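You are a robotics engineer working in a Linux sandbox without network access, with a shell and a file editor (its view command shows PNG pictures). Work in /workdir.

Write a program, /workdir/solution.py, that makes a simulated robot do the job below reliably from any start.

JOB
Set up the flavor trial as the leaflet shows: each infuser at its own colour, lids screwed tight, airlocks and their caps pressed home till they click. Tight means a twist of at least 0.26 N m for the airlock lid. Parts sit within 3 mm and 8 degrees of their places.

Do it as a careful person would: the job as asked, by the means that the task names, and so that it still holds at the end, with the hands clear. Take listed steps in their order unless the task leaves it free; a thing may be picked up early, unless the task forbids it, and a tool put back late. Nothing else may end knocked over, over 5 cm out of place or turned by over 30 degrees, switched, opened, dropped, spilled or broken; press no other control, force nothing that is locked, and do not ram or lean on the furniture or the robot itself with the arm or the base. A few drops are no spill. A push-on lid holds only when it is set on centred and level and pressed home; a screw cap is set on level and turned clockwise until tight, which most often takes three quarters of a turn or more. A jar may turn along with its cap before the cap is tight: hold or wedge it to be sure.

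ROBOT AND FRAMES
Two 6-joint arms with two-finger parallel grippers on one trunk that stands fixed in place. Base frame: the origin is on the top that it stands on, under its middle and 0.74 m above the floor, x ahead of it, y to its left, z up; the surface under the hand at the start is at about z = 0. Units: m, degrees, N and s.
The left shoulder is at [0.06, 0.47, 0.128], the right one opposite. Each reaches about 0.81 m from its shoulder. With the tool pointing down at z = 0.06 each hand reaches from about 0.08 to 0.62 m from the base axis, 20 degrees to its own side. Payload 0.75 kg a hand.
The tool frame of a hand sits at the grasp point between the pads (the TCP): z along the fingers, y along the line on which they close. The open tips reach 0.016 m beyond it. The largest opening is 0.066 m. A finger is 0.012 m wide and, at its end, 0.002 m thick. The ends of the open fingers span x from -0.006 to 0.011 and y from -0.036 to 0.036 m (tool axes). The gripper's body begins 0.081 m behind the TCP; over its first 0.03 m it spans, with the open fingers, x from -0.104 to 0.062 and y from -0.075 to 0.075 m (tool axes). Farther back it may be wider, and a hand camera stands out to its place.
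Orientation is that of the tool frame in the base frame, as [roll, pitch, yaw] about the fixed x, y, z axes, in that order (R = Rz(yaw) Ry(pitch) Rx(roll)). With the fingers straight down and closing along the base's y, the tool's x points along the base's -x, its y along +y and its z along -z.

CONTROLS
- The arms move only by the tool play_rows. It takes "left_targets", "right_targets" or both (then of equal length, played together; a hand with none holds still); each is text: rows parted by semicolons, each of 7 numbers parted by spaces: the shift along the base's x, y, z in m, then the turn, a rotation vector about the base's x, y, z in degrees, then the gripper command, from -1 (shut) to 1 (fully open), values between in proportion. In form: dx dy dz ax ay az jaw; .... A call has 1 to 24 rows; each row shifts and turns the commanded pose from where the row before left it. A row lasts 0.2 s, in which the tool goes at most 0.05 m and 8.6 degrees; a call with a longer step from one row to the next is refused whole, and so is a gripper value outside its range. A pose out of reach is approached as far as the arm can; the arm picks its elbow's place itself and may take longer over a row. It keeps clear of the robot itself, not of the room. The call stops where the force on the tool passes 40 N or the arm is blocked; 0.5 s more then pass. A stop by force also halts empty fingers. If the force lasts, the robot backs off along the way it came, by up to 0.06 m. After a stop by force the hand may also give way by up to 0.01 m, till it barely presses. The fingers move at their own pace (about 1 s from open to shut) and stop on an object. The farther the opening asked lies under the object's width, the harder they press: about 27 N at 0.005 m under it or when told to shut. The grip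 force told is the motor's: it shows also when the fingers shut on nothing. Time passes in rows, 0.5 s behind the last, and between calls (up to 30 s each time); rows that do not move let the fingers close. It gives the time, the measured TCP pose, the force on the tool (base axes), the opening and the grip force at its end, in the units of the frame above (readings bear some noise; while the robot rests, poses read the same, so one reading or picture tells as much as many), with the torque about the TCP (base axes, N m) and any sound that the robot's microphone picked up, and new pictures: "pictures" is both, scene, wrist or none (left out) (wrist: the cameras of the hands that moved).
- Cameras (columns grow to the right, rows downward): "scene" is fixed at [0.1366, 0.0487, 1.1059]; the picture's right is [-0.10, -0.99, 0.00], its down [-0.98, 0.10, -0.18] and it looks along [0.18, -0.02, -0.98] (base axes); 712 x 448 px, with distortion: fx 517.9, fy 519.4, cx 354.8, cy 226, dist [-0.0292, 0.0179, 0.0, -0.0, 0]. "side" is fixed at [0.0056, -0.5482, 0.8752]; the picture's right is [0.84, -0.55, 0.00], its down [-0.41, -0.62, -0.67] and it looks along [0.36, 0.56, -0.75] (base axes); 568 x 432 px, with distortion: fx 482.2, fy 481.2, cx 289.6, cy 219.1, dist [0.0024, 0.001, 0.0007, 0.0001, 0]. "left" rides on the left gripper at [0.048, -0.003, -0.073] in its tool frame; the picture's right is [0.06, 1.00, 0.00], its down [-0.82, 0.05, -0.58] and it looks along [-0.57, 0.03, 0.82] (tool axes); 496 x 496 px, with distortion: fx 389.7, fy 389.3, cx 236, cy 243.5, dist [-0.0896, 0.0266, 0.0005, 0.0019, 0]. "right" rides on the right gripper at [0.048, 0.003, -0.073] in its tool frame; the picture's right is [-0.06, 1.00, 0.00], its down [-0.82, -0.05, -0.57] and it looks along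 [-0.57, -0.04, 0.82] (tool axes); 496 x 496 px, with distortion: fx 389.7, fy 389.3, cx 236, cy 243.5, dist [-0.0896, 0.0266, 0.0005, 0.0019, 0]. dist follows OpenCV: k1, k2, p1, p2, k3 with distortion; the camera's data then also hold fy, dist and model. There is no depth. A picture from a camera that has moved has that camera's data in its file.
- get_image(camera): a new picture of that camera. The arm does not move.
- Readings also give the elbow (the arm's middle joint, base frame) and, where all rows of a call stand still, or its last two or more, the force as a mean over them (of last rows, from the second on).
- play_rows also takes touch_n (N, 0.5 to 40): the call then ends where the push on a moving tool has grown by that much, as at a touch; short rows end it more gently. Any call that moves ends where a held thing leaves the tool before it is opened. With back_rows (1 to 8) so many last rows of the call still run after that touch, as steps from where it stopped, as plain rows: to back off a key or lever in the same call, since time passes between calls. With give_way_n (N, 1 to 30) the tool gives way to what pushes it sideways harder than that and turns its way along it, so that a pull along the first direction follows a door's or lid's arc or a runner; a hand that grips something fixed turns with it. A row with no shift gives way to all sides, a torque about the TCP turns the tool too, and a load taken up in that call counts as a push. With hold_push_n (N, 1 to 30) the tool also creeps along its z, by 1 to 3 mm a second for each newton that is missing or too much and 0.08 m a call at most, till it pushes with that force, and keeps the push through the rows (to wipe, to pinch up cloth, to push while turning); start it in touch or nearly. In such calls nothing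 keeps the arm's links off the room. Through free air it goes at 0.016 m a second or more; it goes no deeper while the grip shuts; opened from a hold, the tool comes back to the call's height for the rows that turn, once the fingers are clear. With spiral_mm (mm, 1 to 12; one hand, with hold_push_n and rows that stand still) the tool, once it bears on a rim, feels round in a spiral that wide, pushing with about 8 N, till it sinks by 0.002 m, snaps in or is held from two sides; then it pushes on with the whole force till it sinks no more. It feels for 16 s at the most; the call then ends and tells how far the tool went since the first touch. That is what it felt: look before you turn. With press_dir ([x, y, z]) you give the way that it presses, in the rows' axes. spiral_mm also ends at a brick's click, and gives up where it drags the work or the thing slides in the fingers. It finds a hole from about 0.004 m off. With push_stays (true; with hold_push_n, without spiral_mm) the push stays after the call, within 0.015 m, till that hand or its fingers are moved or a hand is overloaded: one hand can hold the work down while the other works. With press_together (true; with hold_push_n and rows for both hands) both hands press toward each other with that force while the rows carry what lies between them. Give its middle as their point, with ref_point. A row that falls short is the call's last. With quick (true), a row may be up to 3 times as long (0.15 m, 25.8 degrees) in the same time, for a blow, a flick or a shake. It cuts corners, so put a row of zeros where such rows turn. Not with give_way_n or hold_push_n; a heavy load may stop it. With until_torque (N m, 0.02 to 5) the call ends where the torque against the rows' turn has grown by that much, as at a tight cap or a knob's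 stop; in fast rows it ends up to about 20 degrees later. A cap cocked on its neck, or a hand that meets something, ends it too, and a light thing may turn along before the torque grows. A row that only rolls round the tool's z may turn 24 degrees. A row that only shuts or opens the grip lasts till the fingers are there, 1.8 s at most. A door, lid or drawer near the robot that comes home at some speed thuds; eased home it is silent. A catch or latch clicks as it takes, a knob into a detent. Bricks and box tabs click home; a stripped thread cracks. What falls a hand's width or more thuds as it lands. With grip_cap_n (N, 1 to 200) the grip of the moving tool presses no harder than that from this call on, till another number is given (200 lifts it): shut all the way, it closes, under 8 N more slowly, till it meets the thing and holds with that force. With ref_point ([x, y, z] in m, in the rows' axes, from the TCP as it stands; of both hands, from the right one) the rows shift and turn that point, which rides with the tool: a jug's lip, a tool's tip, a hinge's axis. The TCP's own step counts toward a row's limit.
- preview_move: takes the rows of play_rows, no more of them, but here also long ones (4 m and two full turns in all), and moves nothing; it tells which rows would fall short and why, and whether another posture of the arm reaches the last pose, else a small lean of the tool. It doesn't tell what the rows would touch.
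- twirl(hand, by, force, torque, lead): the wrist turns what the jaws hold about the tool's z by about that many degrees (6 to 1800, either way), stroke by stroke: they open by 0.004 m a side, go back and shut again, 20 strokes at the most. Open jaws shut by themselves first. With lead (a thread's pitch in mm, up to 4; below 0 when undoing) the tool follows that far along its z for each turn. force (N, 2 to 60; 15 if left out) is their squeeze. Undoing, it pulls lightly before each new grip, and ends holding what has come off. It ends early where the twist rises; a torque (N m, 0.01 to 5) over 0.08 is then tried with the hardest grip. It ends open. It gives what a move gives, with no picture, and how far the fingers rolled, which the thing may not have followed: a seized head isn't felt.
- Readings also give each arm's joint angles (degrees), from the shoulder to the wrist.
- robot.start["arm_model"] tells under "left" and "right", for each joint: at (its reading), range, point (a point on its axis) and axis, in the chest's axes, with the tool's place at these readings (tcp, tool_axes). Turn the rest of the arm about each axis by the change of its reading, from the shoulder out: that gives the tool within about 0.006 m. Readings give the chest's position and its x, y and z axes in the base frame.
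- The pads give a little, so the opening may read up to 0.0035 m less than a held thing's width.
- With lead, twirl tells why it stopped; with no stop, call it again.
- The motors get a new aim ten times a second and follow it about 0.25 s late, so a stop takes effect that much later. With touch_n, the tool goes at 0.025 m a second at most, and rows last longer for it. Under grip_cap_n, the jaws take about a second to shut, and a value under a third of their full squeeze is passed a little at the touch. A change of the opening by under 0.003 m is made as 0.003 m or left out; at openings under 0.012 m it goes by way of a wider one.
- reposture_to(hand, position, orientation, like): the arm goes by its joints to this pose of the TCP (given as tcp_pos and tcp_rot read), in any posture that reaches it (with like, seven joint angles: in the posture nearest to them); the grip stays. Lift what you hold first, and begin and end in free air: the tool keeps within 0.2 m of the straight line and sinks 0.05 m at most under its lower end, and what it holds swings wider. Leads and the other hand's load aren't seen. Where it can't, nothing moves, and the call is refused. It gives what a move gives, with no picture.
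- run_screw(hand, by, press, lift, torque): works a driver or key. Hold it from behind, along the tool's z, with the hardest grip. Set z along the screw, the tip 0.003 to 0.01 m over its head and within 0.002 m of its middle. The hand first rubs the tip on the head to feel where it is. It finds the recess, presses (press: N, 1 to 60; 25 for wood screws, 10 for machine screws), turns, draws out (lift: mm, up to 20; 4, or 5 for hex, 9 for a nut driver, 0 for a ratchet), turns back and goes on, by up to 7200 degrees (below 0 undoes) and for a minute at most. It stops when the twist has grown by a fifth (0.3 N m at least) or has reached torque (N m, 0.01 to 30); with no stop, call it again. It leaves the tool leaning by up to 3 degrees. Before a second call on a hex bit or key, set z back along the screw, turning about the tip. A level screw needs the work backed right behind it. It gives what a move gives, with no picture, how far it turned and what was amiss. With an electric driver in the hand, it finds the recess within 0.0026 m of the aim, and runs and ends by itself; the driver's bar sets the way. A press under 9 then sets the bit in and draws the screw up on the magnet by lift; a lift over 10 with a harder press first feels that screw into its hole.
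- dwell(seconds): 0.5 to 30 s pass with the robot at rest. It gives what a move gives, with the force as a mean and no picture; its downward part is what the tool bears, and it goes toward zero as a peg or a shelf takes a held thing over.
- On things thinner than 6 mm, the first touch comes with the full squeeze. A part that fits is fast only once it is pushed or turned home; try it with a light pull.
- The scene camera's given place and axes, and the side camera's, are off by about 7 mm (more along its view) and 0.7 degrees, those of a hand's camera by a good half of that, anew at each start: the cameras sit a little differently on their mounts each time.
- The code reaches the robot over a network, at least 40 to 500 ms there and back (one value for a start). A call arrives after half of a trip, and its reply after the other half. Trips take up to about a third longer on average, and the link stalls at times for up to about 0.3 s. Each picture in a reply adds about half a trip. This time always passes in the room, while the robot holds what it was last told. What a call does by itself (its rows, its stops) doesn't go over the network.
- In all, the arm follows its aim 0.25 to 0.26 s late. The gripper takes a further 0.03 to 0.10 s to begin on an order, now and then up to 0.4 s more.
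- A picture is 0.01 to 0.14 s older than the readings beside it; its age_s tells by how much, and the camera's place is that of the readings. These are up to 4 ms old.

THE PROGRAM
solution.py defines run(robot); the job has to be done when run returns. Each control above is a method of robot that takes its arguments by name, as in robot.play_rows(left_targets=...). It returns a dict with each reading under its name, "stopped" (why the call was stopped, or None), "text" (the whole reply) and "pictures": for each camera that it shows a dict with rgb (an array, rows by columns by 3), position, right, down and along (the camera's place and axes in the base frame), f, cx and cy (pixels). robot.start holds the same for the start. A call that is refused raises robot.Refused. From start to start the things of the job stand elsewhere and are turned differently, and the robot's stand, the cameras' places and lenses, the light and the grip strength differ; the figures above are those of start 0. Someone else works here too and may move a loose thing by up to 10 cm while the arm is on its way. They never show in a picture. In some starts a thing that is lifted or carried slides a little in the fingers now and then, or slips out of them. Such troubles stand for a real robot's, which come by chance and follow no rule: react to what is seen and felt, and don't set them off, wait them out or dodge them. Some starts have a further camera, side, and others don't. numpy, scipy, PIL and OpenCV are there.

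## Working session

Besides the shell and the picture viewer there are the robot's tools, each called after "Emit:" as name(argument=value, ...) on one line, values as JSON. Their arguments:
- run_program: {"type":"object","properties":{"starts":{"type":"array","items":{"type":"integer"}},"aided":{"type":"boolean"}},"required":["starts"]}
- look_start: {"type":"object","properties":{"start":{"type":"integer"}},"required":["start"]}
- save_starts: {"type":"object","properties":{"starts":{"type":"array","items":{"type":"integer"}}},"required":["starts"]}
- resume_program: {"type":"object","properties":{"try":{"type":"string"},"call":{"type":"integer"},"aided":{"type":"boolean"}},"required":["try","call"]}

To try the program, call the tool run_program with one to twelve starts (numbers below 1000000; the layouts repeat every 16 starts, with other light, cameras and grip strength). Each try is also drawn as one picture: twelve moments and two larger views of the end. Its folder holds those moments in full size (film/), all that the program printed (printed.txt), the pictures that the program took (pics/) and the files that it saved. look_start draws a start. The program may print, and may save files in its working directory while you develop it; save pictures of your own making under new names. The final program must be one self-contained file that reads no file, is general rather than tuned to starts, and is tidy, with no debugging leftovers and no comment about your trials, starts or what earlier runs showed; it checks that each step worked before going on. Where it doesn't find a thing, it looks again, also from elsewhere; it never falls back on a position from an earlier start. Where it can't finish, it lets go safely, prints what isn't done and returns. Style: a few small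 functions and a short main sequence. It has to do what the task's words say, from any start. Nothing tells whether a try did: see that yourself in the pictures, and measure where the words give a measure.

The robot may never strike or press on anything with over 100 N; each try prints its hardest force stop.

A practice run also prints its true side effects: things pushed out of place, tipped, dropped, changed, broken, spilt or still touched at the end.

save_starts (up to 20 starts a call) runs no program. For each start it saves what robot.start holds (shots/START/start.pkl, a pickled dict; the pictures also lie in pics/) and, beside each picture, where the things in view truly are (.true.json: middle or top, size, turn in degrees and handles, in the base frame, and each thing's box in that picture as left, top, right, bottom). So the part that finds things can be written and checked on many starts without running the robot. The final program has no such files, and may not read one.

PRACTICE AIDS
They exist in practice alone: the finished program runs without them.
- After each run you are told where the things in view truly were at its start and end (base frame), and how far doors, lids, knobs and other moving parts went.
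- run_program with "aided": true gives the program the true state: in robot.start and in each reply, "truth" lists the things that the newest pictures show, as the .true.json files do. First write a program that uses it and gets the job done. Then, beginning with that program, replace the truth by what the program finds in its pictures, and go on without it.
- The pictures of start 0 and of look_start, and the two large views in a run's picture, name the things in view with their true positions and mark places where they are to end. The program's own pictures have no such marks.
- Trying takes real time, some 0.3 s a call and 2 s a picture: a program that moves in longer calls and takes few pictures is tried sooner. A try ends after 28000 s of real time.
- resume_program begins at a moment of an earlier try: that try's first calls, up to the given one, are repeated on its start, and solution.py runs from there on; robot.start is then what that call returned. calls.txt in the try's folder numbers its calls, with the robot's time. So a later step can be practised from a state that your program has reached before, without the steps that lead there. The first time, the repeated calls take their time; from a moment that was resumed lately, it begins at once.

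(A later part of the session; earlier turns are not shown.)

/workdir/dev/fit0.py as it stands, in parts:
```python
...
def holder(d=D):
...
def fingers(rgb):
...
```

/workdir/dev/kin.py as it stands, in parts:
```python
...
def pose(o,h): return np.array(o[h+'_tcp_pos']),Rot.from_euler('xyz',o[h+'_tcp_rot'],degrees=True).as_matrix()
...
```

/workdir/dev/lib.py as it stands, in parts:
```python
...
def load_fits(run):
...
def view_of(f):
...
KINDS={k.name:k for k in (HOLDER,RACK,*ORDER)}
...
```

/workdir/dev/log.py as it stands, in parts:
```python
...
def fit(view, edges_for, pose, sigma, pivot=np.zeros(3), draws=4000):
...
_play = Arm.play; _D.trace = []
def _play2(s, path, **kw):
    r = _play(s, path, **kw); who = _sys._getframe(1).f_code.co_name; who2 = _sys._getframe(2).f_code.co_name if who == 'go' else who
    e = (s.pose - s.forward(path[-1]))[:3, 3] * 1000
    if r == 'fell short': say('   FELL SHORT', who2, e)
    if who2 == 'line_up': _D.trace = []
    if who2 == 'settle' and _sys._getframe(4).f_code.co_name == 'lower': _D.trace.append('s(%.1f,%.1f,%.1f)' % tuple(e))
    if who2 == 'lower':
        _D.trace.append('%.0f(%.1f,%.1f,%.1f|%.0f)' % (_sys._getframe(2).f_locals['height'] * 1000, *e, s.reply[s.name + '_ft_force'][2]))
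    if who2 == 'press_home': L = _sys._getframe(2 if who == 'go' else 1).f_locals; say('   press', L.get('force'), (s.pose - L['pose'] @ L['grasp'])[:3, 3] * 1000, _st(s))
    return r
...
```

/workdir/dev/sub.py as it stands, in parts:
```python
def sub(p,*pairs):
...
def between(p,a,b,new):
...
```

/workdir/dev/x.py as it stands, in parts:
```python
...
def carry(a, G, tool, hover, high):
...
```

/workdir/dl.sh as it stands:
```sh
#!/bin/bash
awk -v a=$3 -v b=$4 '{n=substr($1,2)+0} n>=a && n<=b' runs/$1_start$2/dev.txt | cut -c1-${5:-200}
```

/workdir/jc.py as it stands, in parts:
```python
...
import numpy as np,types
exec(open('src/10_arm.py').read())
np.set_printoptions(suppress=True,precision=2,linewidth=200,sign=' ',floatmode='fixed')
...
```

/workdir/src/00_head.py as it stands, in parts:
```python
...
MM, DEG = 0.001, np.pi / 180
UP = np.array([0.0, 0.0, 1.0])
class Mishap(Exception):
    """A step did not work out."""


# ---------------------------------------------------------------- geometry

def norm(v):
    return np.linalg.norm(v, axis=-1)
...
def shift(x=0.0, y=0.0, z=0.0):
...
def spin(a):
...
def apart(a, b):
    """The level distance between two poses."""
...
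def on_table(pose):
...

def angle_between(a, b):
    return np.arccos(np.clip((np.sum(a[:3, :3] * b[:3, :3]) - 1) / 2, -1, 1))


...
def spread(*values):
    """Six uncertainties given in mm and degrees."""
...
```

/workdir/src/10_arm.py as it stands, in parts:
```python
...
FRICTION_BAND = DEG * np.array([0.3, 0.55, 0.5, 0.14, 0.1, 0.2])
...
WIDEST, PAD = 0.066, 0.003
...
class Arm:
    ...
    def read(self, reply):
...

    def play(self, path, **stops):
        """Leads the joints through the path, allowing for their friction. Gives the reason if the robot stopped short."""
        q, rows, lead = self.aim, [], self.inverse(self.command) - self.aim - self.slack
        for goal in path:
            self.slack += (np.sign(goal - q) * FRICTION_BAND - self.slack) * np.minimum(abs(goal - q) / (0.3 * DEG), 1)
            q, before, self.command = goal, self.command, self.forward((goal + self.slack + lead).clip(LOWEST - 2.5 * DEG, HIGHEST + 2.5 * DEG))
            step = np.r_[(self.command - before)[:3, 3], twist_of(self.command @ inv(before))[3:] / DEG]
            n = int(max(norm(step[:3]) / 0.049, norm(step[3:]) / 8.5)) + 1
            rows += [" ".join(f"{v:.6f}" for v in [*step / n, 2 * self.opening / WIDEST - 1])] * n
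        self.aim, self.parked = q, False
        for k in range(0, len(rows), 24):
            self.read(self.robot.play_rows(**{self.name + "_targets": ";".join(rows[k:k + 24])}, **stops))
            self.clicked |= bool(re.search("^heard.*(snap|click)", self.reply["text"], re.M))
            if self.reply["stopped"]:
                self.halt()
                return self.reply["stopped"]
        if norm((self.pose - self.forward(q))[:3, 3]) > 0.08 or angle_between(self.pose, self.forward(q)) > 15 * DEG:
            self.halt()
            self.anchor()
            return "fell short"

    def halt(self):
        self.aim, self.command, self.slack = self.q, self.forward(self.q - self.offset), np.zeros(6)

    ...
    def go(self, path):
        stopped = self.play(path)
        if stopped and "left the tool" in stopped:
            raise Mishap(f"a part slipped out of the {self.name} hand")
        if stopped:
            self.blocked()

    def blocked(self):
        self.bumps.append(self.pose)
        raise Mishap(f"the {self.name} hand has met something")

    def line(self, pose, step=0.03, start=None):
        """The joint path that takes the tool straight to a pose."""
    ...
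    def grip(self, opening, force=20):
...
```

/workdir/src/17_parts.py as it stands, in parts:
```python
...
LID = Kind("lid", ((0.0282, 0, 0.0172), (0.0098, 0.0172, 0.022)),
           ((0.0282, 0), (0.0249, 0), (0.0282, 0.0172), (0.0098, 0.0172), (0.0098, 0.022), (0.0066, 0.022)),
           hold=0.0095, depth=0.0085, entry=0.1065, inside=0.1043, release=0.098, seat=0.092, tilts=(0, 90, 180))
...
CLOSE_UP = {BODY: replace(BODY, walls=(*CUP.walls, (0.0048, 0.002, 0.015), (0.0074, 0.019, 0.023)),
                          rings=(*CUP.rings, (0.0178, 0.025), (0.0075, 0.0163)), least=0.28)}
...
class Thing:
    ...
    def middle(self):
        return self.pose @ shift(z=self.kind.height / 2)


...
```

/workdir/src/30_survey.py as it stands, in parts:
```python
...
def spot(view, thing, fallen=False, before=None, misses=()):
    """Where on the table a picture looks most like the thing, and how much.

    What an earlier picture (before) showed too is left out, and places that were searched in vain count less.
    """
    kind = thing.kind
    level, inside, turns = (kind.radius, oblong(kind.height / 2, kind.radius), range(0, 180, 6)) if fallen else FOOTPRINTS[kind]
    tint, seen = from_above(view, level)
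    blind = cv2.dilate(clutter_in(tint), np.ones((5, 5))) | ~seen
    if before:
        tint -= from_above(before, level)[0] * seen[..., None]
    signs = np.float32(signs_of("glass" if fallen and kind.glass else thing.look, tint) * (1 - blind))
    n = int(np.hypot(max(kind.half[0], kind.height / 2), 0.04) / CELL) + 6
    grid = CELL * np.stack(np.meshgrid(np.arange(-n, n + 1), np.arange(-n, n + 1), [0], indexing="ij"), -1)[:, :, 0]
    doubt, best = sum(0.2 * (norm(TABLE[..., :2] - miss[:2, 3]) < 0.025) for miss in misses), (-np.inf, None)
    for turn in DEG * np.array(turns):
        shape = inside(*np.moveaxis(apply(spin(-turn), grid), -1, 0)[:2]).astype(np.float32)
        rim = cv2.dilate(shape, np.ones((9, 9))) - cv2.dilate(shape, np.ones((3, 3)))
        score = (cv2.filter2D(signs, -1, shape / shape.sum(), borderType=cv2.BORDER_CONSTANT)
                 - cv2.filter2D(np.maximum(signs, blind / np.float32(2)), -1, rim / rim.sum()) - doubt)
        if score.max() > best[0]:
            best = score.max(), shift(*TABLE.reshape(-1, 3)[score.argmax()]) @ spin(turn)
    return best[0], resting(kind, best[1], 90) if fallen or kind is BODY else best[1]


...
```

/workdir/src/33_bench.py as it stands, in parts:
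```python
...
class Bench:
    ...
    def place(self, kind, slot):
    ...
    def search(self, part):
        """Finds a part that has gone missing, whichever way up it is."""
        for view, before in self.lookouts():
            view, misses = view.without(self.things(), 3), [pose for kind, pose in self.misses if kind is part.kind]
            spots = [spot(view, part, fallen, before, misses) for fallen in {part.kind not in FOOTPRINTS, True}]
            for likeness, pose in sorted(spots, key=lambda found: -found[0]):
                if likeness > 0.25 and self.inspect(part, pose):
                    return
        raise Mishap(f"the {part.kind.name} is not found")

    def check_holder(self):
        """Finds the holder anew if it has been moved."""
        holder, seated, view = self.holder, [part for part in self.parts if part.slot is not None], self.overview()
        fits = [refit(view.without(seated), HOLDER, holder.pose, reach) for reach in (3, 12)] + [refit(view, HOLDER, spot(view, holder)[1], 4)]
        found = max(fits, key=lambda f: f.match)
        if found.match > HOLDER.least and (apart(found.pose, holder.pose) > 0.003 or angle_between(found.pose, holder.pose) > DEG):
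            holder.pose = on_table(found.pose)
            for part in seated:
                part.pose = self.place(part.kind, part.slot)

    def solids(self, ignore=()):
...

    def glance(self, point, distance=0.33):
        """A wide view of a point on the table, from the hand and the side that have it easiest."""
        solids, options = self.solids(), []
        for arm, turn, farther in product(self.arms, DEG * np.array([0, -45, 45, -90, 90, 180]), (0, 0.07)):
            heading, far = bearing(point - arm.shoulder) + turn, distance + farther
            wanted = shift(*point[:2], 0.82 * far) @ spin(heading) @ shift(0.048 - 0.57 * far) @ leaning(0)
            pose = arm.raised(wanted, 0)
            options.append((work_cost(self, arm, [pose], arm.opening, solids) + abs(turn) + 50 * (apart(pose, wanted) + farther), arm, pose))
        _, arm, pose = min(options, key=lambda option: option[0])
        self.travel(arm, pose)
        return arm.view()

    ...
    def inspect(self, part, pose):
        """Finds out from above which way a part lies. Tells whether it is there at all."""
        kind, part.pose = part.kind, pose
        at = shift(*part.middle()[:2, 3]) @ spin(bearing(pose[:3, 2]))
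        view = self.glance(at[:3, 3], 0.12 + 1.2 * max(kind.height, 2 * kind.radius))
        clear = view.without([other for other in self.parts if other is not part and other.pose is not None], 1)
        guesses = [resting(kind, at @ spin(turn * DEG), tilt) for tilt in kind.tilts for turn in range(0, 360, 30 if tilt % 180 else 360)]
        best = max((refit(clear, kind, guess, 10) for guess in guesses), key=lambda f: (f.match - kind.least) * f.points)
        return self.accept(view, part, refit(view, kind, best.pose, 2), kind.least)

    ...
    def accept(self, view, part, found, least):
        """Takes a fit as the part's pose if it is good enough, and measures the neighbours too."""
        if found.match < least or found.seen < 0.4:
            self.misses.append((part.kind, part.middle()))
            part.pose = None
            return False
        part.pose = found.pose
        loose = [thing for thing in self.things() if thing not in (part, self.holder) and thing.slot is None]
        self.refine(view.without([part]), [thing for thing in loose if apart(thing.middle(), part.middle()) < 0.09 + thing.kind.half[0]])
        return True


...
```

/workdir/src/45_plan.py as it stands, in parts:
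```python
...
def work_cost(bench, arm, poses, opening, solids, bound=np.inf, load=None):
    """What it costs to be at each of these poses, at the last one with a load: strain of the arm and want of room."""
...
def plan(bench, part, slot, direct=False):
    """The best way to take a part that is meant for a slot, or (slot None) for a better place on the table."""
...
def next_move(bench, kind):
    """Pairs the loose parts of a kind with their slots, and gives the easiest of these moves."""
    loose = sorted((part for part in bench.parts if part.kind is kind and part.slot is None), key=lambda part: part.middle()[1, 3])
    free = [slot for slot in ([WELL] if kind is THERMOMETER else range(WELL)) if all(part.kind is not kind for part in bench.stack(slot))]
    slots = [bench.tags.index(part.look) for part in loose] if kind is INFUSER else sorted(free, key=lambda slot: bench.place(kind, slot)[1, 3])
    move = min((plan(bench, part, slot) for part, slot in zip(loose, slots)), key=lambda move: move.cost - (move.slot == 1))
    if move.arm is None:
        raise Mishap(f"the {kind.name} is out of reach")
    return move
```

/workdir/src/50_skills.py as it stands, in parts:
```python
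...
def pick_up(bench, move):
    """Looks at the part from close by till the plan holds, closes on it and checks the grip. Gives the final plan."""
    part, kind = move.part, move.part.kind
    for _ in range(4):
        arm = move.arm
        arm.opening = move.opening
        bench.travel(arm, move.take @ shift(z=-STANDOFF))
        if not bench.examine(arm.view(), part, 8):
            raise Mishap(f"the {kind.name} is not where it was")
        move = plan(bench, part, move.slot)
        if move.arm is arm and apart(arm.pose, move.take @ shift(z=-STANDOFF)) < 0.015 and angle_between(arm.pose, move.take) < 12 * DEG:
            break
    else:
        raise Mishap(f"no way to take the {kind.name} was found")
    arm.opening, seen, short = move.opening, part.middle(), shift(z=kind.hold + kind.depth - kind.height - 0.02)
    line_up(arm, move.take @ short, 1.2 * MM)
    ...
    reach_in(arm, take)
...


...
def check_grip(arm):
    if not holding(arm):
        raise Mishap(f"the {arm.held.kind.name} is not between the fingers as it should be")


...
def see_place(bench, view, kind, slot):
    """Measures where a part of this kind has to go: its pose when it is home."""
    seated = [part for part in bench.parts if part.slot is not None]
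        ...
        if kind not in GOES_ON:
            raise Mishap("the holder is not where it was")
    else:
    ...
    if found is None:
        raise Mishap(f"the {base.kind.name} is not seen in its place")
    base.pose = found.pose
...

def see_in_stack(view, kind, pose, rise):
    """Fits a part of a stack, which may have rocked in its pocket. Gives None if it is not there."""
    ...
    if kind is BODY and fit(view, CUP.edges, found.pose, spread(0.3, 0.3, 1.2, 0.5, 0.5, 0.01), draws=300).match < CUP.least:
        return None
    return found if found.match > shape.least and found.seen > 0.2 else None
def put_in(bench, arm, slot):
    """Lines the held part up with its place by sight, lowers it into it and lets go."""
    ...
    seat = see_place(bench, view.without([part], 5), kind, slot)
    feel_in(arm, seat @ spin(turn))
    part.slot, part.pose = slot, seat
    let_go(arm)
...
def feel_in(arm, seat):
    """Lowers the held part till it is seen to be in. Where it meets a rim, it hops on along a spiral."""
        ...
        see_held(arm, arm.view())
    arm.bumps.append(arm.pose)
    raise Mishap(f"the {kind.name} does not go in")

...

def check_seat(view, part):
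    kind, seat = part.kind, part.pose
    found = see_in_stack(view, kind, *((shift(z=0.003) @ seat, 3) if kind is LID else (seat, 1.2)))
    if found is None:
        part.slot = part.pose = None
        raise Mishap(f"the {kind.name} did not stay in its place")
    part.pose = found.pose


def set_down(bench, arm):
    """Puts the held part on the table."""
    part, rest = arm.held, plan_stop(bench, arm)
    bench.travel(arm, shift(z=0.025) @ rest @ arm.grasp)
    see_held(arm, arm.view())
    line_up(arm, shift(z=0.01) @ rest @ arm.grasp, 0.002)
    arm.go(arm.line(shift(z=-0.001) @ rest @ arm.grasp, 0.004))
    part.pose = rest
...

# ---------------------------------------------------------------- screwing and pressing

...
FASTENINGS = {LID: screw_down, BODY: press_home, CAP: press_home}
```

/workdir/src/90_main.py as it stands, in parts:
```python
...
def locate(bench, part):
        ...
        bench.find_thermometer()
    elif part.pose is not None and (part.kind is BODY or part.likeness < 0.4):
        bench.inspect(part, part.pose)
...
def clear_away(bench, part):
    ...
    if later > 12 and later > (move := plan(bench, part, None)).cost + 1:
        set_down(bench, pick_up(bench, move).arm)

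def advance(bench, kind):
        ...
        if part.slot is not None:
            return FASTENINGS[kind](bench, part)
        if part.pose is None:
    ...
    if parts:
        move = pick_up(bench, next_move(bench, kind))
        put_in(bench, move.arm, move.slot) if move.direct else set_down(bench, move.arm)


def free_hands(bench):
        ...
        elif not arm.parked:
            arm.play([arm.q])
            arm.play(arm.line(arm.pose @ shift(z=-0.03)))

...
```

View /workdir/v/a.png

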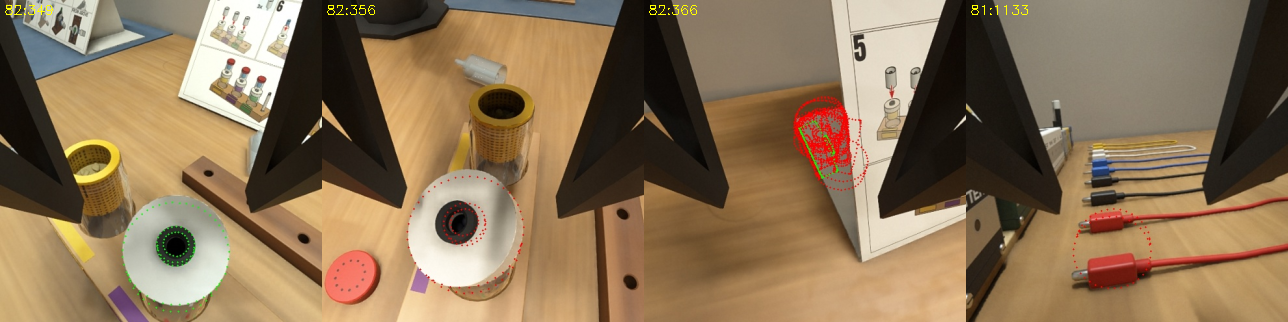

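```bash
cd /workdir && grep -n "cap" runs/047_start81/dev.txt | grep -v "see_\|press\|check_seat" | cut -c1-150 | awk 'NR<14 || NR>22' | head -50; ./dl.sh 047 81 735 890 150 | grep -v "check_holder\|holder 0" | head -70
```

```text
8:[6] spot -> airlock cap 0.99 [178.  36.]
9:[6] spot -> airlock cap 0.99 [122. 116.]
10:[6] spot -> airlock cap 0.32 [ 398. -390.]
44:[57] spot -> airlock cap 0.99 [168.  22.]
45:[57] spot -> airlock cap 0.99 [112. 102.]
46:[57] spot -> airlock cap 0.33 [ 388. -404.]
78:[79]   fit <genexpr> cap 0.47/1.00 moved [-7.5 -2.8 -0.5] tilt 85.1
79:[79]   fit <genexpr> cap 0.45/1.00 moved [-7.3 -2.8 -0.6] tilt 85.2
80:[79]   fit inspect cap 0.48/1.00 moved [ 0.1  0.  -0.1] tilt 84.8
528:[948]   fit refine cap 0.47/0.77 moved [-5.6  1.8 -0.7] tilt 95.3
568:[1027] === advance airlock cap t 1646
569:[1027] pick_up airlock cap left slot 1 tilt -12 head -80 open 58 cost 2.2 turn True at [168.   22.    5.6]
570:[1034]   fit examine cap 0.75/1.00 moved [-1.7 -0.2  2.9] tilt 0.0
603:[1099] pick_up -> airlock cap left slot 0 tilt 12 head -60 open 58 cost 0.6 turn True at [109.4 100.9   8. ] F [-0.5 -1.4  5.6] Mz 0.07 w 40.9 g 1
611:[1115] === advance airlock cap t 1765
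619:[1127] === advance airlock cap t 1780
620:[1127] pick_up airlock cap right slot 2 tilt -42 head -97 open 58 cost 2.0 turn True at [ 380.6 -406.8   20.7]
621:[1133]   fit examine cap 0.19/1.00 moved [13.3  1.5 -1.3] tilt 84.3
622:[1133] !!! MISHAP the airlock cap is not where it was
628:[1139] === advance airlock cap t 1804
629:[1140] spot -> airlock cap 0.20 [ 404. -398.]
630:[1140] spot -> airlock cap 0.56 [ 384.  -405.6] fallen
631:[1143]   fit <genexpr> cap 0.50/1.00 moved [-4.3 -6.7 -0.2] tilt 86.2
632:[1143]   fit inspect cap 0.50/1.00 moved [ 0.1 -0.  -0.1] tilt 85.8
633:[1143] pick_up airlock cap right slot 2 tilt -42 head -97 open 58 cost 2.0 turn True at [ 379.8 -406.7   21. ]
634:[1146]   fit examine cap 0.20/1.00 moved [11.   4.2  0.5] tilt 86.2
635:[1146] !!! MISHAP the airlock cap is not where it was
641:[1152] === advance airlock cap t 1830
642:[1153] spot -> airlock cap 0.20 [ 404. -398.]
643:[1153] spot -> airlock cap 0.40 [ 405.7 -403.4] fallen
644:[1156]   fit <genexpr> cap 0.48/1.00 moved [-21.5  -7.9  -0.8] tilt 87.0
645:[1156]   fit inspect cap 0.36/1.00 moved [-0.  -1.1 -0.3] tilt 87.6
646:[1156] spot -> airlock cap 0.32 [ 388. -472.]
647:[1156] spot -> airlock cap 0.79 [ 384.  -473.6] fallen
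648:[1159]   fit <genexpr> cap 0.48/1.00 moved [-4.8 -8.9  0.3] tilt 86.3
649:[1159]   fit inspect cap 0.50/1.00 moved [-0.2 -0.   0. ] tilt 85.9
650:[1159] pick_up airlock cap right slot 2 tilt -42 head 97 open 58 cost 2.0 turn True at [ 379.  -477.    21.6]
651:[1162]   fit examine cap 0.16/1.00 moved [12.7 -1.9 -2.6] tilt 87.4
652:[1162] !!! MISHAP the airlock cap is not where it was
[736]    press None [0.2 0.2 0.9] F [ 8.4 10.3  2.7] Mz 0.01 w 0.0 g 12
[737]    press 8 [ 0.1  0.5 -0.3] F [ 2.9  4.4 12.1] Mz 0.06 w 0.0 g 12
[738]    press 13 [-0.   0.6 -0.5] F [ 3.3  5.  18.4] Mz 0.02 w 0.0 g 12
[739]    press 18 [-0.2  0.4 -0.6] F [ 0.8  0.3 21.1] Mz 0.07 w 0.0 g 12
[740]    HEARD ['heard: snap']
[740]    press 23 [-0.   0.2 -1.8] F [ 4.1  4.3 28.6] Mz 0.03 w 0.0 g 11
[741]    press 23 [ 0.3  0.5 -0.7] F [ 1.6  0.7 -4.2] Mz -0.08 w 0.0 g 12
[742]    press 23 [ 1.3  0.2 28.5] F [ -5.6 -10.1  -4.9] Mz -0.08 w 0.0 g 12
[742] === advance airlock body t 1102
[742] pick_up airlock body right slot 1 tilt -70 head 48 open 51 cost 21.6 turn True at [487.4 -69.5  15.2]
[745]   fit examine body 0.55/1.00 moved [-0.3  0.3  2.4] tilt 89.5 | err [-0.9 -0.1 -0.4] tilt 90
[751]   fit examine body 0.59/1.00 moved [ 0.   0.3 -0.4] tilt 89.7 | err [-0.8  0.2 -0.8] tilt 90
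[751]   fit examine body 0.42/0.99 moved [-0.  -0.1  0.1] tilt 90.8 | err [-17.6 -18.5  -0.6] tilt 90
[752] !!! MISHAP the right hand has met something
[752] === recover
[758] === advance airlock body t 1126
[758] pick_up airlock body right slot 1 tilt 90 head -132 open 51 cost 27.4 turn False at [487.2 -68.8  17.2]
[762]   fit examine body 0.49/0.86 moved [-2.2 -2.6 -1.2] tilt 91.7 | err [-3.1 -2.5 -2. ] tilt 90
[766]   fit examine body 0.46/0.85 moved [-0.2 -0.2  0.3] tilt 91.2 | err [-3.2 -2.7 -1.7] tilt 90
[766]   fit examine body 0.43/1.00 moved [0.1 0.2 0.4] tilt 88.1 | err [-19.8 -21.2  -1.9] tilt 90
[767] reach_in -> [ 0.4 -2.2 -0. ] F [2.5 0.3 3.2] Mz -0.10 w 51.5 g 0
[768] pick_up -> airlock body right slot 1 tilt 90 head -132 open 51 cost 20.4 turn False at [484.8 -71.7  16.3] F [-9.4 -7.5  0.7] Mz 0.02 w 34.2 g 1
[768] set_down airlock body
[772]   fit see_held body 0.28/0.82 moved [-1.3 -0.2  0.1] tilt 90.5 | err [-1.4  2.2  1.6] tilt 89
[779] === advance airlock body t 1182
[779] pick_up airlock body right slot 1 tilt -42 head -150 open 51 cost 2.0 turn True at [ 100.  -120.    17.5]
[783]   fit examine body 0.25/0.99 moved [ 22.  -11.7  -0.3] tilt 94.2
[783] !!! MISHAP the airlock body is not where it was
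[783] === recover
[790] === advance airlock body t 1207
[791] spot -> airlock body 0.67 [ 24.2 -69.5]
[791] spot -> airlock body 0.55 [ 33.9 -79. ] fallen
[795]   fit <genexpr> body 0.50/0.33 moved [-4.3  1.2  0.4] tilt 89.0 | err [-4.3  2.2 -0.1] tilt 90
[795]   fit <genexpr> body 0.49/0.33 moved [-3.8  0.7  0.6] tilt 89.1 | err [-3.8  1.7  0.1] tilt 90
[795]   fit <genexpr> body 0.48/0.56 moved [ 14.7  17.8 -10.2] tilt 59.5 | err [14.7 18.8 -3.4] tilt 90
[795]   fit <genexpr> body 0.51/0.47 moved [ 14.3  13.9 -13.6] tilt 53.9 | err [14.3 14.9 -6.9] tilt 90
[795]   fit <genexpr> body 0.51/0.47 moved [ 16.8  13.4 -13.5] tilt 55.1 | err [16.8 14.4 -6.7] tilt 90
[795]   fit <genexpr> body 0.58/0.23 moved [-0.2  4.7 -1.1] tilt 121.2 | err [-0.2  5.7 15.6] tilt 90
[795]   fit <genexpr> body 0.51/0.28 moved [ 3.7  1.4 -1.8] tilt 120.0 | err [ 3.7  2.4 14.8] tilt 90
[795]   fit inspect body 0.51/0.47 moved [-0.2 -0.1 -0.3] tilt 52.8 | err [14.1 14.8 -7.2] tilt 90
[795] pick_up airlock body right slot 1 tilt -55 head 16 open 51 cost 6.4 turn True at [ 72.1 -36.2  10.8]
[802]   fit examine body 0.25/1.00 moved [ 8.5  9.8 -5.3] tilt 58.2 | err [ 22.6  24.5 -12.5] tilt 90
[802] !!! MISHAP the airlock body is not where it was
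[802] === recover
[808] === advance airlock body t 1255
[809] spot -> airlock body 0.60 [ 20.2 -73.5]
[809] spot -> airlock body 0.48 [ 22.4 -76.9] fallen
[813]   fit <genexpr> body 0.51/0.39 moved [-0.1  5.   0.6] tilt 89.2 | err [-4.1  2.   0.1] tilt 90
[813]   fit <genexpr> body 0.51/0.39 moved [0.1 4.8 0.6] tilt 89.2 | err [-3.9  1.8  0.1] tilt 90
[813]   fit <genexpr> body 0.50/0.49 moved [ 19.1  18.7 -13.4] tilt 58.9 | err [15.1 15.7 -6.6] tilt 90
[813]   fit <genexpr> body 0.60/0.24 moved [ 3.3  7.7 -3.4] tilt 120.5 | err [-0.7  4.7 13.2] tilt 90
[813]   fit <genexpr> body 0.51/0.31 moved [ 7.   4.7 -4.3] tilt 119.8 | err [ 3.   1.7 12.3] tilt 90
[813]   fit <genexpr> body 0.45/0.33 moved [-13.2  29.6  10.1] tilt 119.7 | err [-17.2  26.6  26.7] tilt 90
[813]   fit <genexpr> body 0.49/0.30 moved [ 2.9  9.6 -1.9] tilt 118.8 | err [-1.1  6.6 14.8] tilt 90
[813]   fit <genexpr> body 0.49/0.27 moved [19.7 14.5 -0.1] tilt 180.0 | err [15.7 11.5 20.9] tilt 90
[813]   fit inspect body 0.51/0.49 moved [ 0.  -0.1 -0.1] tilt 58.3 | err [15.1 15.6 -6.8] tilt 90
[813] pick_up airlock body right slot 1 tilt -55 head 16 open 44 cost 8.2 turn True at [ 73.1 -35.4  11.2]
[820]   fit examine body 0.25/1.00 moved [10.1 14.1 -6.4] tilt 63.4 | err [ 25.2  29.6 -13.2] tilt 90
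[820] !!! MISHAP the airlock body is not where it was
[820] === recover
[826] === advance airlock body t 1303
[827] spot -> airlock body 0.60 [ 20.2 -73.5]
[827] spot -> airlock body 0.48 [ 29.9 -85. ] fallen
[831]   fit <genexpr> body 0.52/0.41 moved [-0.5  5.1  0.6] tilt 89.3 | err [-4.5  2.1  0.1] tilt 90
[831]   fit <genexpr> body 0.51/0.41 moved [-0.2  4.7  0.6] tilt 89.2 | err [-4.2  1.7  0.1] tilt 90
[831]   fit <genexpr> body 0.52/0.42 moved [-0.8  5.4  0.4] tilt 89.8 | err [-4.8  2.4 -0.1] tilt 90
[831]   fit <genexpr> body 0.49/0.50 moved [ 18.4  18.3 -13.4] tilt 57.4 | err [14.4 15.3 -6.7] tilt 90
[831]   fit <genexpr> body 0.52/0.38 moved [-7.5 17.2 -1.6] tilt 55.4 | err [-11.5  14.2   5.1] tilt 90
[831]   fit <genexpr> body 0.64/0.25 moved [ 3.   7.5 -3.3] tilt 120.3 | err [-1.   4.5 13.4] tilt 90
[831]   fit <genexpr> body 0.53/0.31 moved [ 6.2  4.7 -4.1] tilt 119.6 | err [ 2.2  1.7 12.6] tilt 90
```

```bash
cd /workdir && cat > dev/t60.py <<'E'
exec(open('/workdir/dev/lib.py').read())
A={}
for r in sys.argv[1:]:
    F=load_fits(r); seen=set()
    for f in F:
        if f['who']=='check_seat' and f['n'] not in seen:
            seen.add(f['n']); k=KINDS[f['kind']]; v=view_of(f)
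            sh=CLOSE_UP.get(k,k)
            w=fit(v,sh.edges,shift(z=0.004)@f['prior'],spread(4,4,4,10,10,.01),UP*k.height/2)
            t=np.arccos(min(w.pose[2,2],1))/DEG
            A.setdefault(k.name,[]).append((f['match'],w.match,t))
            if w.match>f['match']+.04 or t>6: print(r,f['n'],k.name,'%.2f %.2f tilt %.1f'%(f['match'],w.match,t),(w.pose-f['pose'])[:3,3]*1000,f['truth'] and f['truth']['tilt'])
for k,O in A.items(): O=np.array(O); print(k,len(O),np.percentile(O[:,1]-O[:,0],[0,50,100])*100,np.percentile(O[:,2],[50,90,100]))
E
timeout 550 python3 dev/t60.py 047_start81 047_start82 047_start84 047_start90 047_start91 047_start92
```

```text
047_start81 382 infuser 0.75 0.76 tilt 6.5 [ 5.  -1.2  0.7] 0
047_start81 687 airlock body 0.52 0.59 tilt 9.1 [ 8.  -8.7  2. ] 0
047_start81 930 airlock body 0.53 0.60 tilt 0.6 [ 0.4 -0.5  0.3] 0
047_start81 1075 airlock cap 0.70 0.78 tilt 5.3 [-1.3  0.1 -3. ] 0
047_start81 1078 airlock cap 0.64 0.68 tilt 4.7 [-0.6  0.1  1. ] 0
047_start81 1118 airlock cap 0.69 0.72 tilt 11.5 [-0.3  0.3  2.5] 0
047_start82 316 infuser 0.73 0.74 tilt 6.2 [4.9 0.3 1.3] 0
047_start82 349 lid 0.45 0.77 tilt 21.2 [3.5 2.6 3.4] 21
047_start82 356 lid 0.32 0.72 tilt 20.9 [1.1 3.3 3.6] 21
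047_start84 618 airlock body 0.45 0.50 tilt 0.5 [-0.2 -0.3  0.8] 90
047_start84 702 airlock body 0.36 0.30 tilt 11.4 [-6.   0.3  2.5] 0
047_start84 706 airlock body 0.40 0.46 tilt 0.5 [-0.7 -0.7  0.8] 0
047_start84 821 airlock bell 0.63 0.70 tilt 2.2 [0.7 0.6 4.1] 0
047_start84 954 airlock cap 0.67 0.75 tilt 5.2 [-0.5  0.9 -3.9] 0
047_start84 957 airlock cap 0.59 0.70 tilt 3.7 [-0.3 -0.1  0.9] 0
047_start84 994 airlock cap 0.65 0.76 tilt 6.1 [-0.2 -0.2  1.3] 0
047_start84 997 airlock cap 0.62 0.67 tilt 4.4 [-0.3 -0.2  0.2] 0
047_start84 1040 airlock cap 0.67 0.74 tilt 0.4 [-0.4  0.1  3.1] 0
047_start84 1043 airlock cap 0.66 0.71 tilt 10.7 [-0.3  0.1  1.8] 0
047_start84 1088 thermometer 0.57 0.77 tilt 1.1 [-0.2  0.3  9.6] 0
047_start90 670 airlock body 0.40 0.56 tilt 0.7 [-0.1 -1.3  3.6] 0
047_start90 737 airlock body 0.48 0.52 tilt 0.7 [ 0.2 -0.7  0.7] 0
047_start90 779 airlock bell 0.64 0.72 tilt 4.5 [1.9 2.2 2.5] 0
047_start90 814 airlock bell 0.68 0.79 tilt 3.1 [0.7 1.  2.3] 0
047_start90 878 airlock cap 0.71 0.75 tilt 2.4 [-0.7 -0.1  2.9] 0
047_start90 881 airlock cap 0.59 0.68 tilt 3.7 [-0.1 -0.   0.9] 0
047_start90 920 airlock cap 0.72 0.76 tilt 13.8 [-0.1 -0.   1.7] 0
047_start90 923 airlock cap 0.75 0.79 tilt 14.7 [-0.  -0.1  1.1] 0
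047_start90 967 airlock cap 0.68 0.74 tilt 3.0 [-0.9  0.6  3.3] 0
047_start90 970 airlock cap 0.67 0.75 tilt 4.0 [0.3 0.1 1.6] 0
047_start90 1014 thermometer 0.58 0.73 tilt 1.1 [0.3 0.5 9. ] 0
047_start91 331 infuser 0.74 0.75 tilt 6.7 [ 4.  -3.8  0.9] 0
047_start91 704 airlock body 0.43 0.49 tilt 9.4 [  6.8 -10.5   1.9] 0
047_start91 744 airlock body 0.60 0.64 tilt 0.3 [-0.9 -0.1  0.2] 0
047_start91 747 airlock body 0.50 0.55 tilt 0.4 [ 0.5 -0.4  0.5] 0
047_start91 853 airlock bell 0.56 0.61 tilt 1.9 [-0.1 -0.5  0.3] 0
047_start91 884 airlock cap 0.69 0.76 tilt 12.9 [ 0.  -0.   1.5] 0
047_start91 920 airlock cap 0.71 0.80 tilt 7.1 [0.2 0.1 1.2] 0
047_start91 923 airlock cap 0.71 0.78 tilt 12.1 [ 0.1 -0.1  1.7] 0
047_start91 1039 thermometer 0.62 0.70 tilt 1.5 [0.1 0.9 5. ] 0
047_start92 204 infuser 0.61 0.65 tilt 2.2 [-1.4  1.9  1.6] 0
047_start92 268 infuser 0.72 0.72 tilt 7.3 [ 0.6 -5.8  0.7] 0
047_start92 633 airlock body 0.57 0.61 tilt 0.4 [-0.7 -0.1  0.2] 0
047_start92 636 airlock body 0.50 0.57 tilt 0.8 [-0.3 -0.4  0.6] 0
047_start92 679 airlock body 0.49 0.55 tilt 0.5 [0.6 0.8 0.5] 0
047_start92 765 airlock bell 0.57 0.66 tilt 0.9 [-0.3 -0.   4.5] 0
047_start92 800 airlock bell 0.71 0.74 tilt 13.1 [7.6 2.2 1.3] 0
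047_start92 847 airlock cap 0.70 0.74 tilt 4.1 [0.2 0.1 0.5] 0
047_start92 888 airlock cap 0.74 0.82 tilt 6.2 [-0.2  0.   1.7] 0
047_start92 891 airlock cap 0.71 0.78 tilt 3.7 [-0.2  0.   0.7] 0
047_start92 934 airlock cap 0.66 0.71 tilt 3.8 [-0.3  0.   0.5] 0
047_start92 976 thermometer 0.55 0.62 tilt 1.6 [0.5 0.8 5.5] 0
jar 18 [-2.6  0.1  3.6] [0.5 1.6 5.5]
infuser 18 [-0.4  0.1  4.8] [2.3 6.5 7.3]
lid 62 [-0.2  0.1 40.7] [ 0.5  0.7 21.2]
airlock body 30 [-6.5  3.2 16.4] [ 0.5  3.3 11.4]
airlock bell 15 [-2.2  3.2 10.9] [ 2.2  5.5 13.1]
airlock cap 28 [-2.9  5.3 11. ] [ 4.5 12.4 14.7]
thermometer 4 [ 7.3 11.4 19. ] [1.3 1.5 1.6]
```

```bash
cd /workdir && cat > /tmp/e.py <<'E'
exec(open('/workdir/dev/sub.py').read())
sub('src/00_head.py','''    """A step did not work out."""
''','''    """A step did not work out."""


class Slip(Mishap):
    """A part is no longer between the fingers."""
''')
sub('src/10_arm.py',
'def play(self, path, **stops):','def play(self, path, band=FRICTION_BAND, **stops):',
'np.sign(goal - q) * FRICTION_BAND - self.slack','np.sign(goal - q) * band - self.slack',
'''    def halt(self):''','''    def relax(self):
        """Stops pushing, and stays where it is."""
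        self.play([self.q], band=0)

    def halt(self):''',
'raise Mishap(f"a part slipped out of the {self.name} hand")','raise Slip(f"a part slipped out of the {self.name} hand")',
'''    def blocked(self):
        self.bumps.append(self.pose)
        raise Mishap(f"the {self.name} hand has met something")
''','''    def blocked(self, why="the hand has met something"):
        """Gives a step up, and notes the pose as one to keep away from."""
        self.bumps.append(self.pose)
        raise Mishap(why)
''')
sub('src/17_parts.py','''        return self.pose @ shift(z=self.kind.height / 2)
''','''        return self.pose @ shift(z=self.kind.height / 2)
''')
sub('src/00_head.py','''def angle_between(a, b):''','''def askew(pose):
    return pose[2, 2] < np.cos(9 * DEG)


def angle_between(a, b):''')
sub('src/30_survey.py','sum(0.2 * (norm','sum(0.5 * (norm')
sub('src/33_bench.py',
'''        raise Mishap(f"the {part.kind.name} is not found")''','''        self.misses.clear()
        raise Mishap(f"the {part.kind.name} is not found")''',
'''            holder.pose = on_table(found.pose)
            for part in seated:
                part.pose = self.place(part.kind, part.slot)
''','''            moved = on_table(found.pose) @ inv(holder.pose)
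            for thing in (holder, *seated):
                thing.pose = moved @ thing.pose
''',
'''    def glance(self, point, distance=0.33):
        """A wide view of a point on the table, from the hand and the side that have it easiest."""''',
'''    def glance(self, point, distance=0.33, along=UP):
        """A wide view of a point on the table, from the hand and the side that have it easiest, and best along a given line."""''',
'''            options.append((work_cost(self, arm, [pose], arm.opening, solids) + abs(turn) + 50 * (apart(pose, wanted) + farther), arm, pose))
        _, arm, pose = min(options, key=lambda option: option[0])
''','''            cost = work_cost(self, arm, [pose], WIDEST, solids) + abs(turn) + 3 * abs(pose[:3, 1] @ along)
            options.append((cost + 50 * (apart(pose, wanted) + farther), arm, pose))
        _, arm, pose = min(options, key=lambda option: option[0])
        arm.opening = WIDEST
''',
'''0.12 + 1.2 * max(kind.height, 2 * kind.radius))''','''0.12 + 1.2 * max(kind.height, 2 * kind.radius), pose[:3, 2] * (kind.height < 2 * kind.radius))''',
'''            part.pose = None
            return False''','''            part.slot = part.pose = None
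            return False''')
sub('src/50_skills.py',
'raise Mishap(f"the {arm.held.kind.name} is not between','raise Slip(f"the {arm.held.kind.name} is not between',
'''    """Measures where a part of this kind has to go: its pose when it is home."""''',
'''    """Measures where a part of this kind has to go: its pose when it is home, or None if that place is not seen."""''',
'''            raise Mishap("the holder is not where it was")''','''            return None''',
'''        raise Mishap(f"the {base.kind.name} is not seen in its place")''','''        return None''',
'''    feel_in(arm, seat @ spin(turn))
''','''    if seat is None:
        arm.blocked(f"the {kind.name}'s place is not seen")
    with suppress(Slip):
        feel_in(arm, seat @ spin(turn))
''',
'''    arm.bumps.append(arm.pose)
    raise Mishap(f"the {kind.name} does not go in")''','''    arm.blocked(f"the {kind.name} does not go in")''',
'''    arm.play([arm.q])
    arm.grip(opening_for''','''    arm.relax()
    arm.grip(opening_for''',
'''    arm.play([arm.q])
    arm.go(arm.line(shift(z=sunk''','''    arm.relax()
    arm.go(arm.line(shift(z=sunk''')
between('src/50_skills.py','def check_seat','def set_down','''def check_seat(view, part):
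    """Makes sure that a part is in its place and stands straight there."""
    kind, seat = part.kind, part.pose
    found = see_in_stack(view, kind, *((shift(z=0.003) @ seat, 3) if kind is LID else (seat, 1.2)))
    astray = fit(view, CLOSE_UP.get(kind, kind).edges, shift(z=0.004) @ seat, spread(4, 4, 4, 10, 10, 0.01), UP * kind.height / 2)
    if astray.match > 0.15 + (found.match if found else kind.least) and (askew(astray.pose) or not found):
        found = astray
    if found is None:
        part.slot = part.pose = None
        raise Mishap(f"the {kind.name} did not stay in its place")
    part.pose = found.pose
    if askew(part.pose):
        raise Mishap(f"the {kind.name} sits askew")


''')
sub('src/45_plan.py','''    move = min((plan(bench, part, slot) for part, slot in zip(loose, slots)), key=lambda move: move.cost - (move.slot == 1))
    if move.arm is None:
        raise Mishap(f"the {kind.name} is out of reach")
    return move
''','''    return min((plan(bench, part, slot) for part, slot in zip(loose, slots)), key=lambda move: move.cost - (move.slot == 1))
''')
sub('src/50_skills.py','''        arm = move.arm
        arm.opening = move.opening
''','''        if (arm := move.arm) is None:
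            raise Mishap(f"the {kind.name} is out of reach")
        arm.opening = move.opening
''','''# ---------------------------------------------------------------- screwing''','''def carry(bench, move):
    move = pick_up(bench, move)
    if move.direct:
        put_in(bench, move.arm, move.slot)
    else:
        set_down(bench, move.arm)


# ---------------------------------------------------------------- screwing''')
sub('src/90_main.py','part.likeness < 0.4','part.likeness < 0.55',
'set_down(bench, pick_up(bench, move).arm)','carry(bench, move)',
'''            return FASTENINGS[kind](bench, part)''','''            return carry(bench, plan(bench, part, part.slot)) if askew(part.pose) else FASTENINGS[kind](bench, part)''',
'''        move = pick_up(bench, next_move(bench, kind))
        put_in(bench, move.arm, move.slot) if move.direct else set_down(bench, move.arm)
''','''        carry(bench, next_move(bench, kind))
''','arm.play([arm.q])','arm.relax()')
sub('dev/log.py','def _play2(s, path, **kw):','def _play2(s, path, **kw):')
E
python3 /tmp/e.py && ./build.sh dev/log.py && grep -n "play(\[arm.q\|play(\[self.q" src/*.py
```

```text
1589 solution.py
src/10_arm.py:128:        self.play([self.q], band=0)
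```

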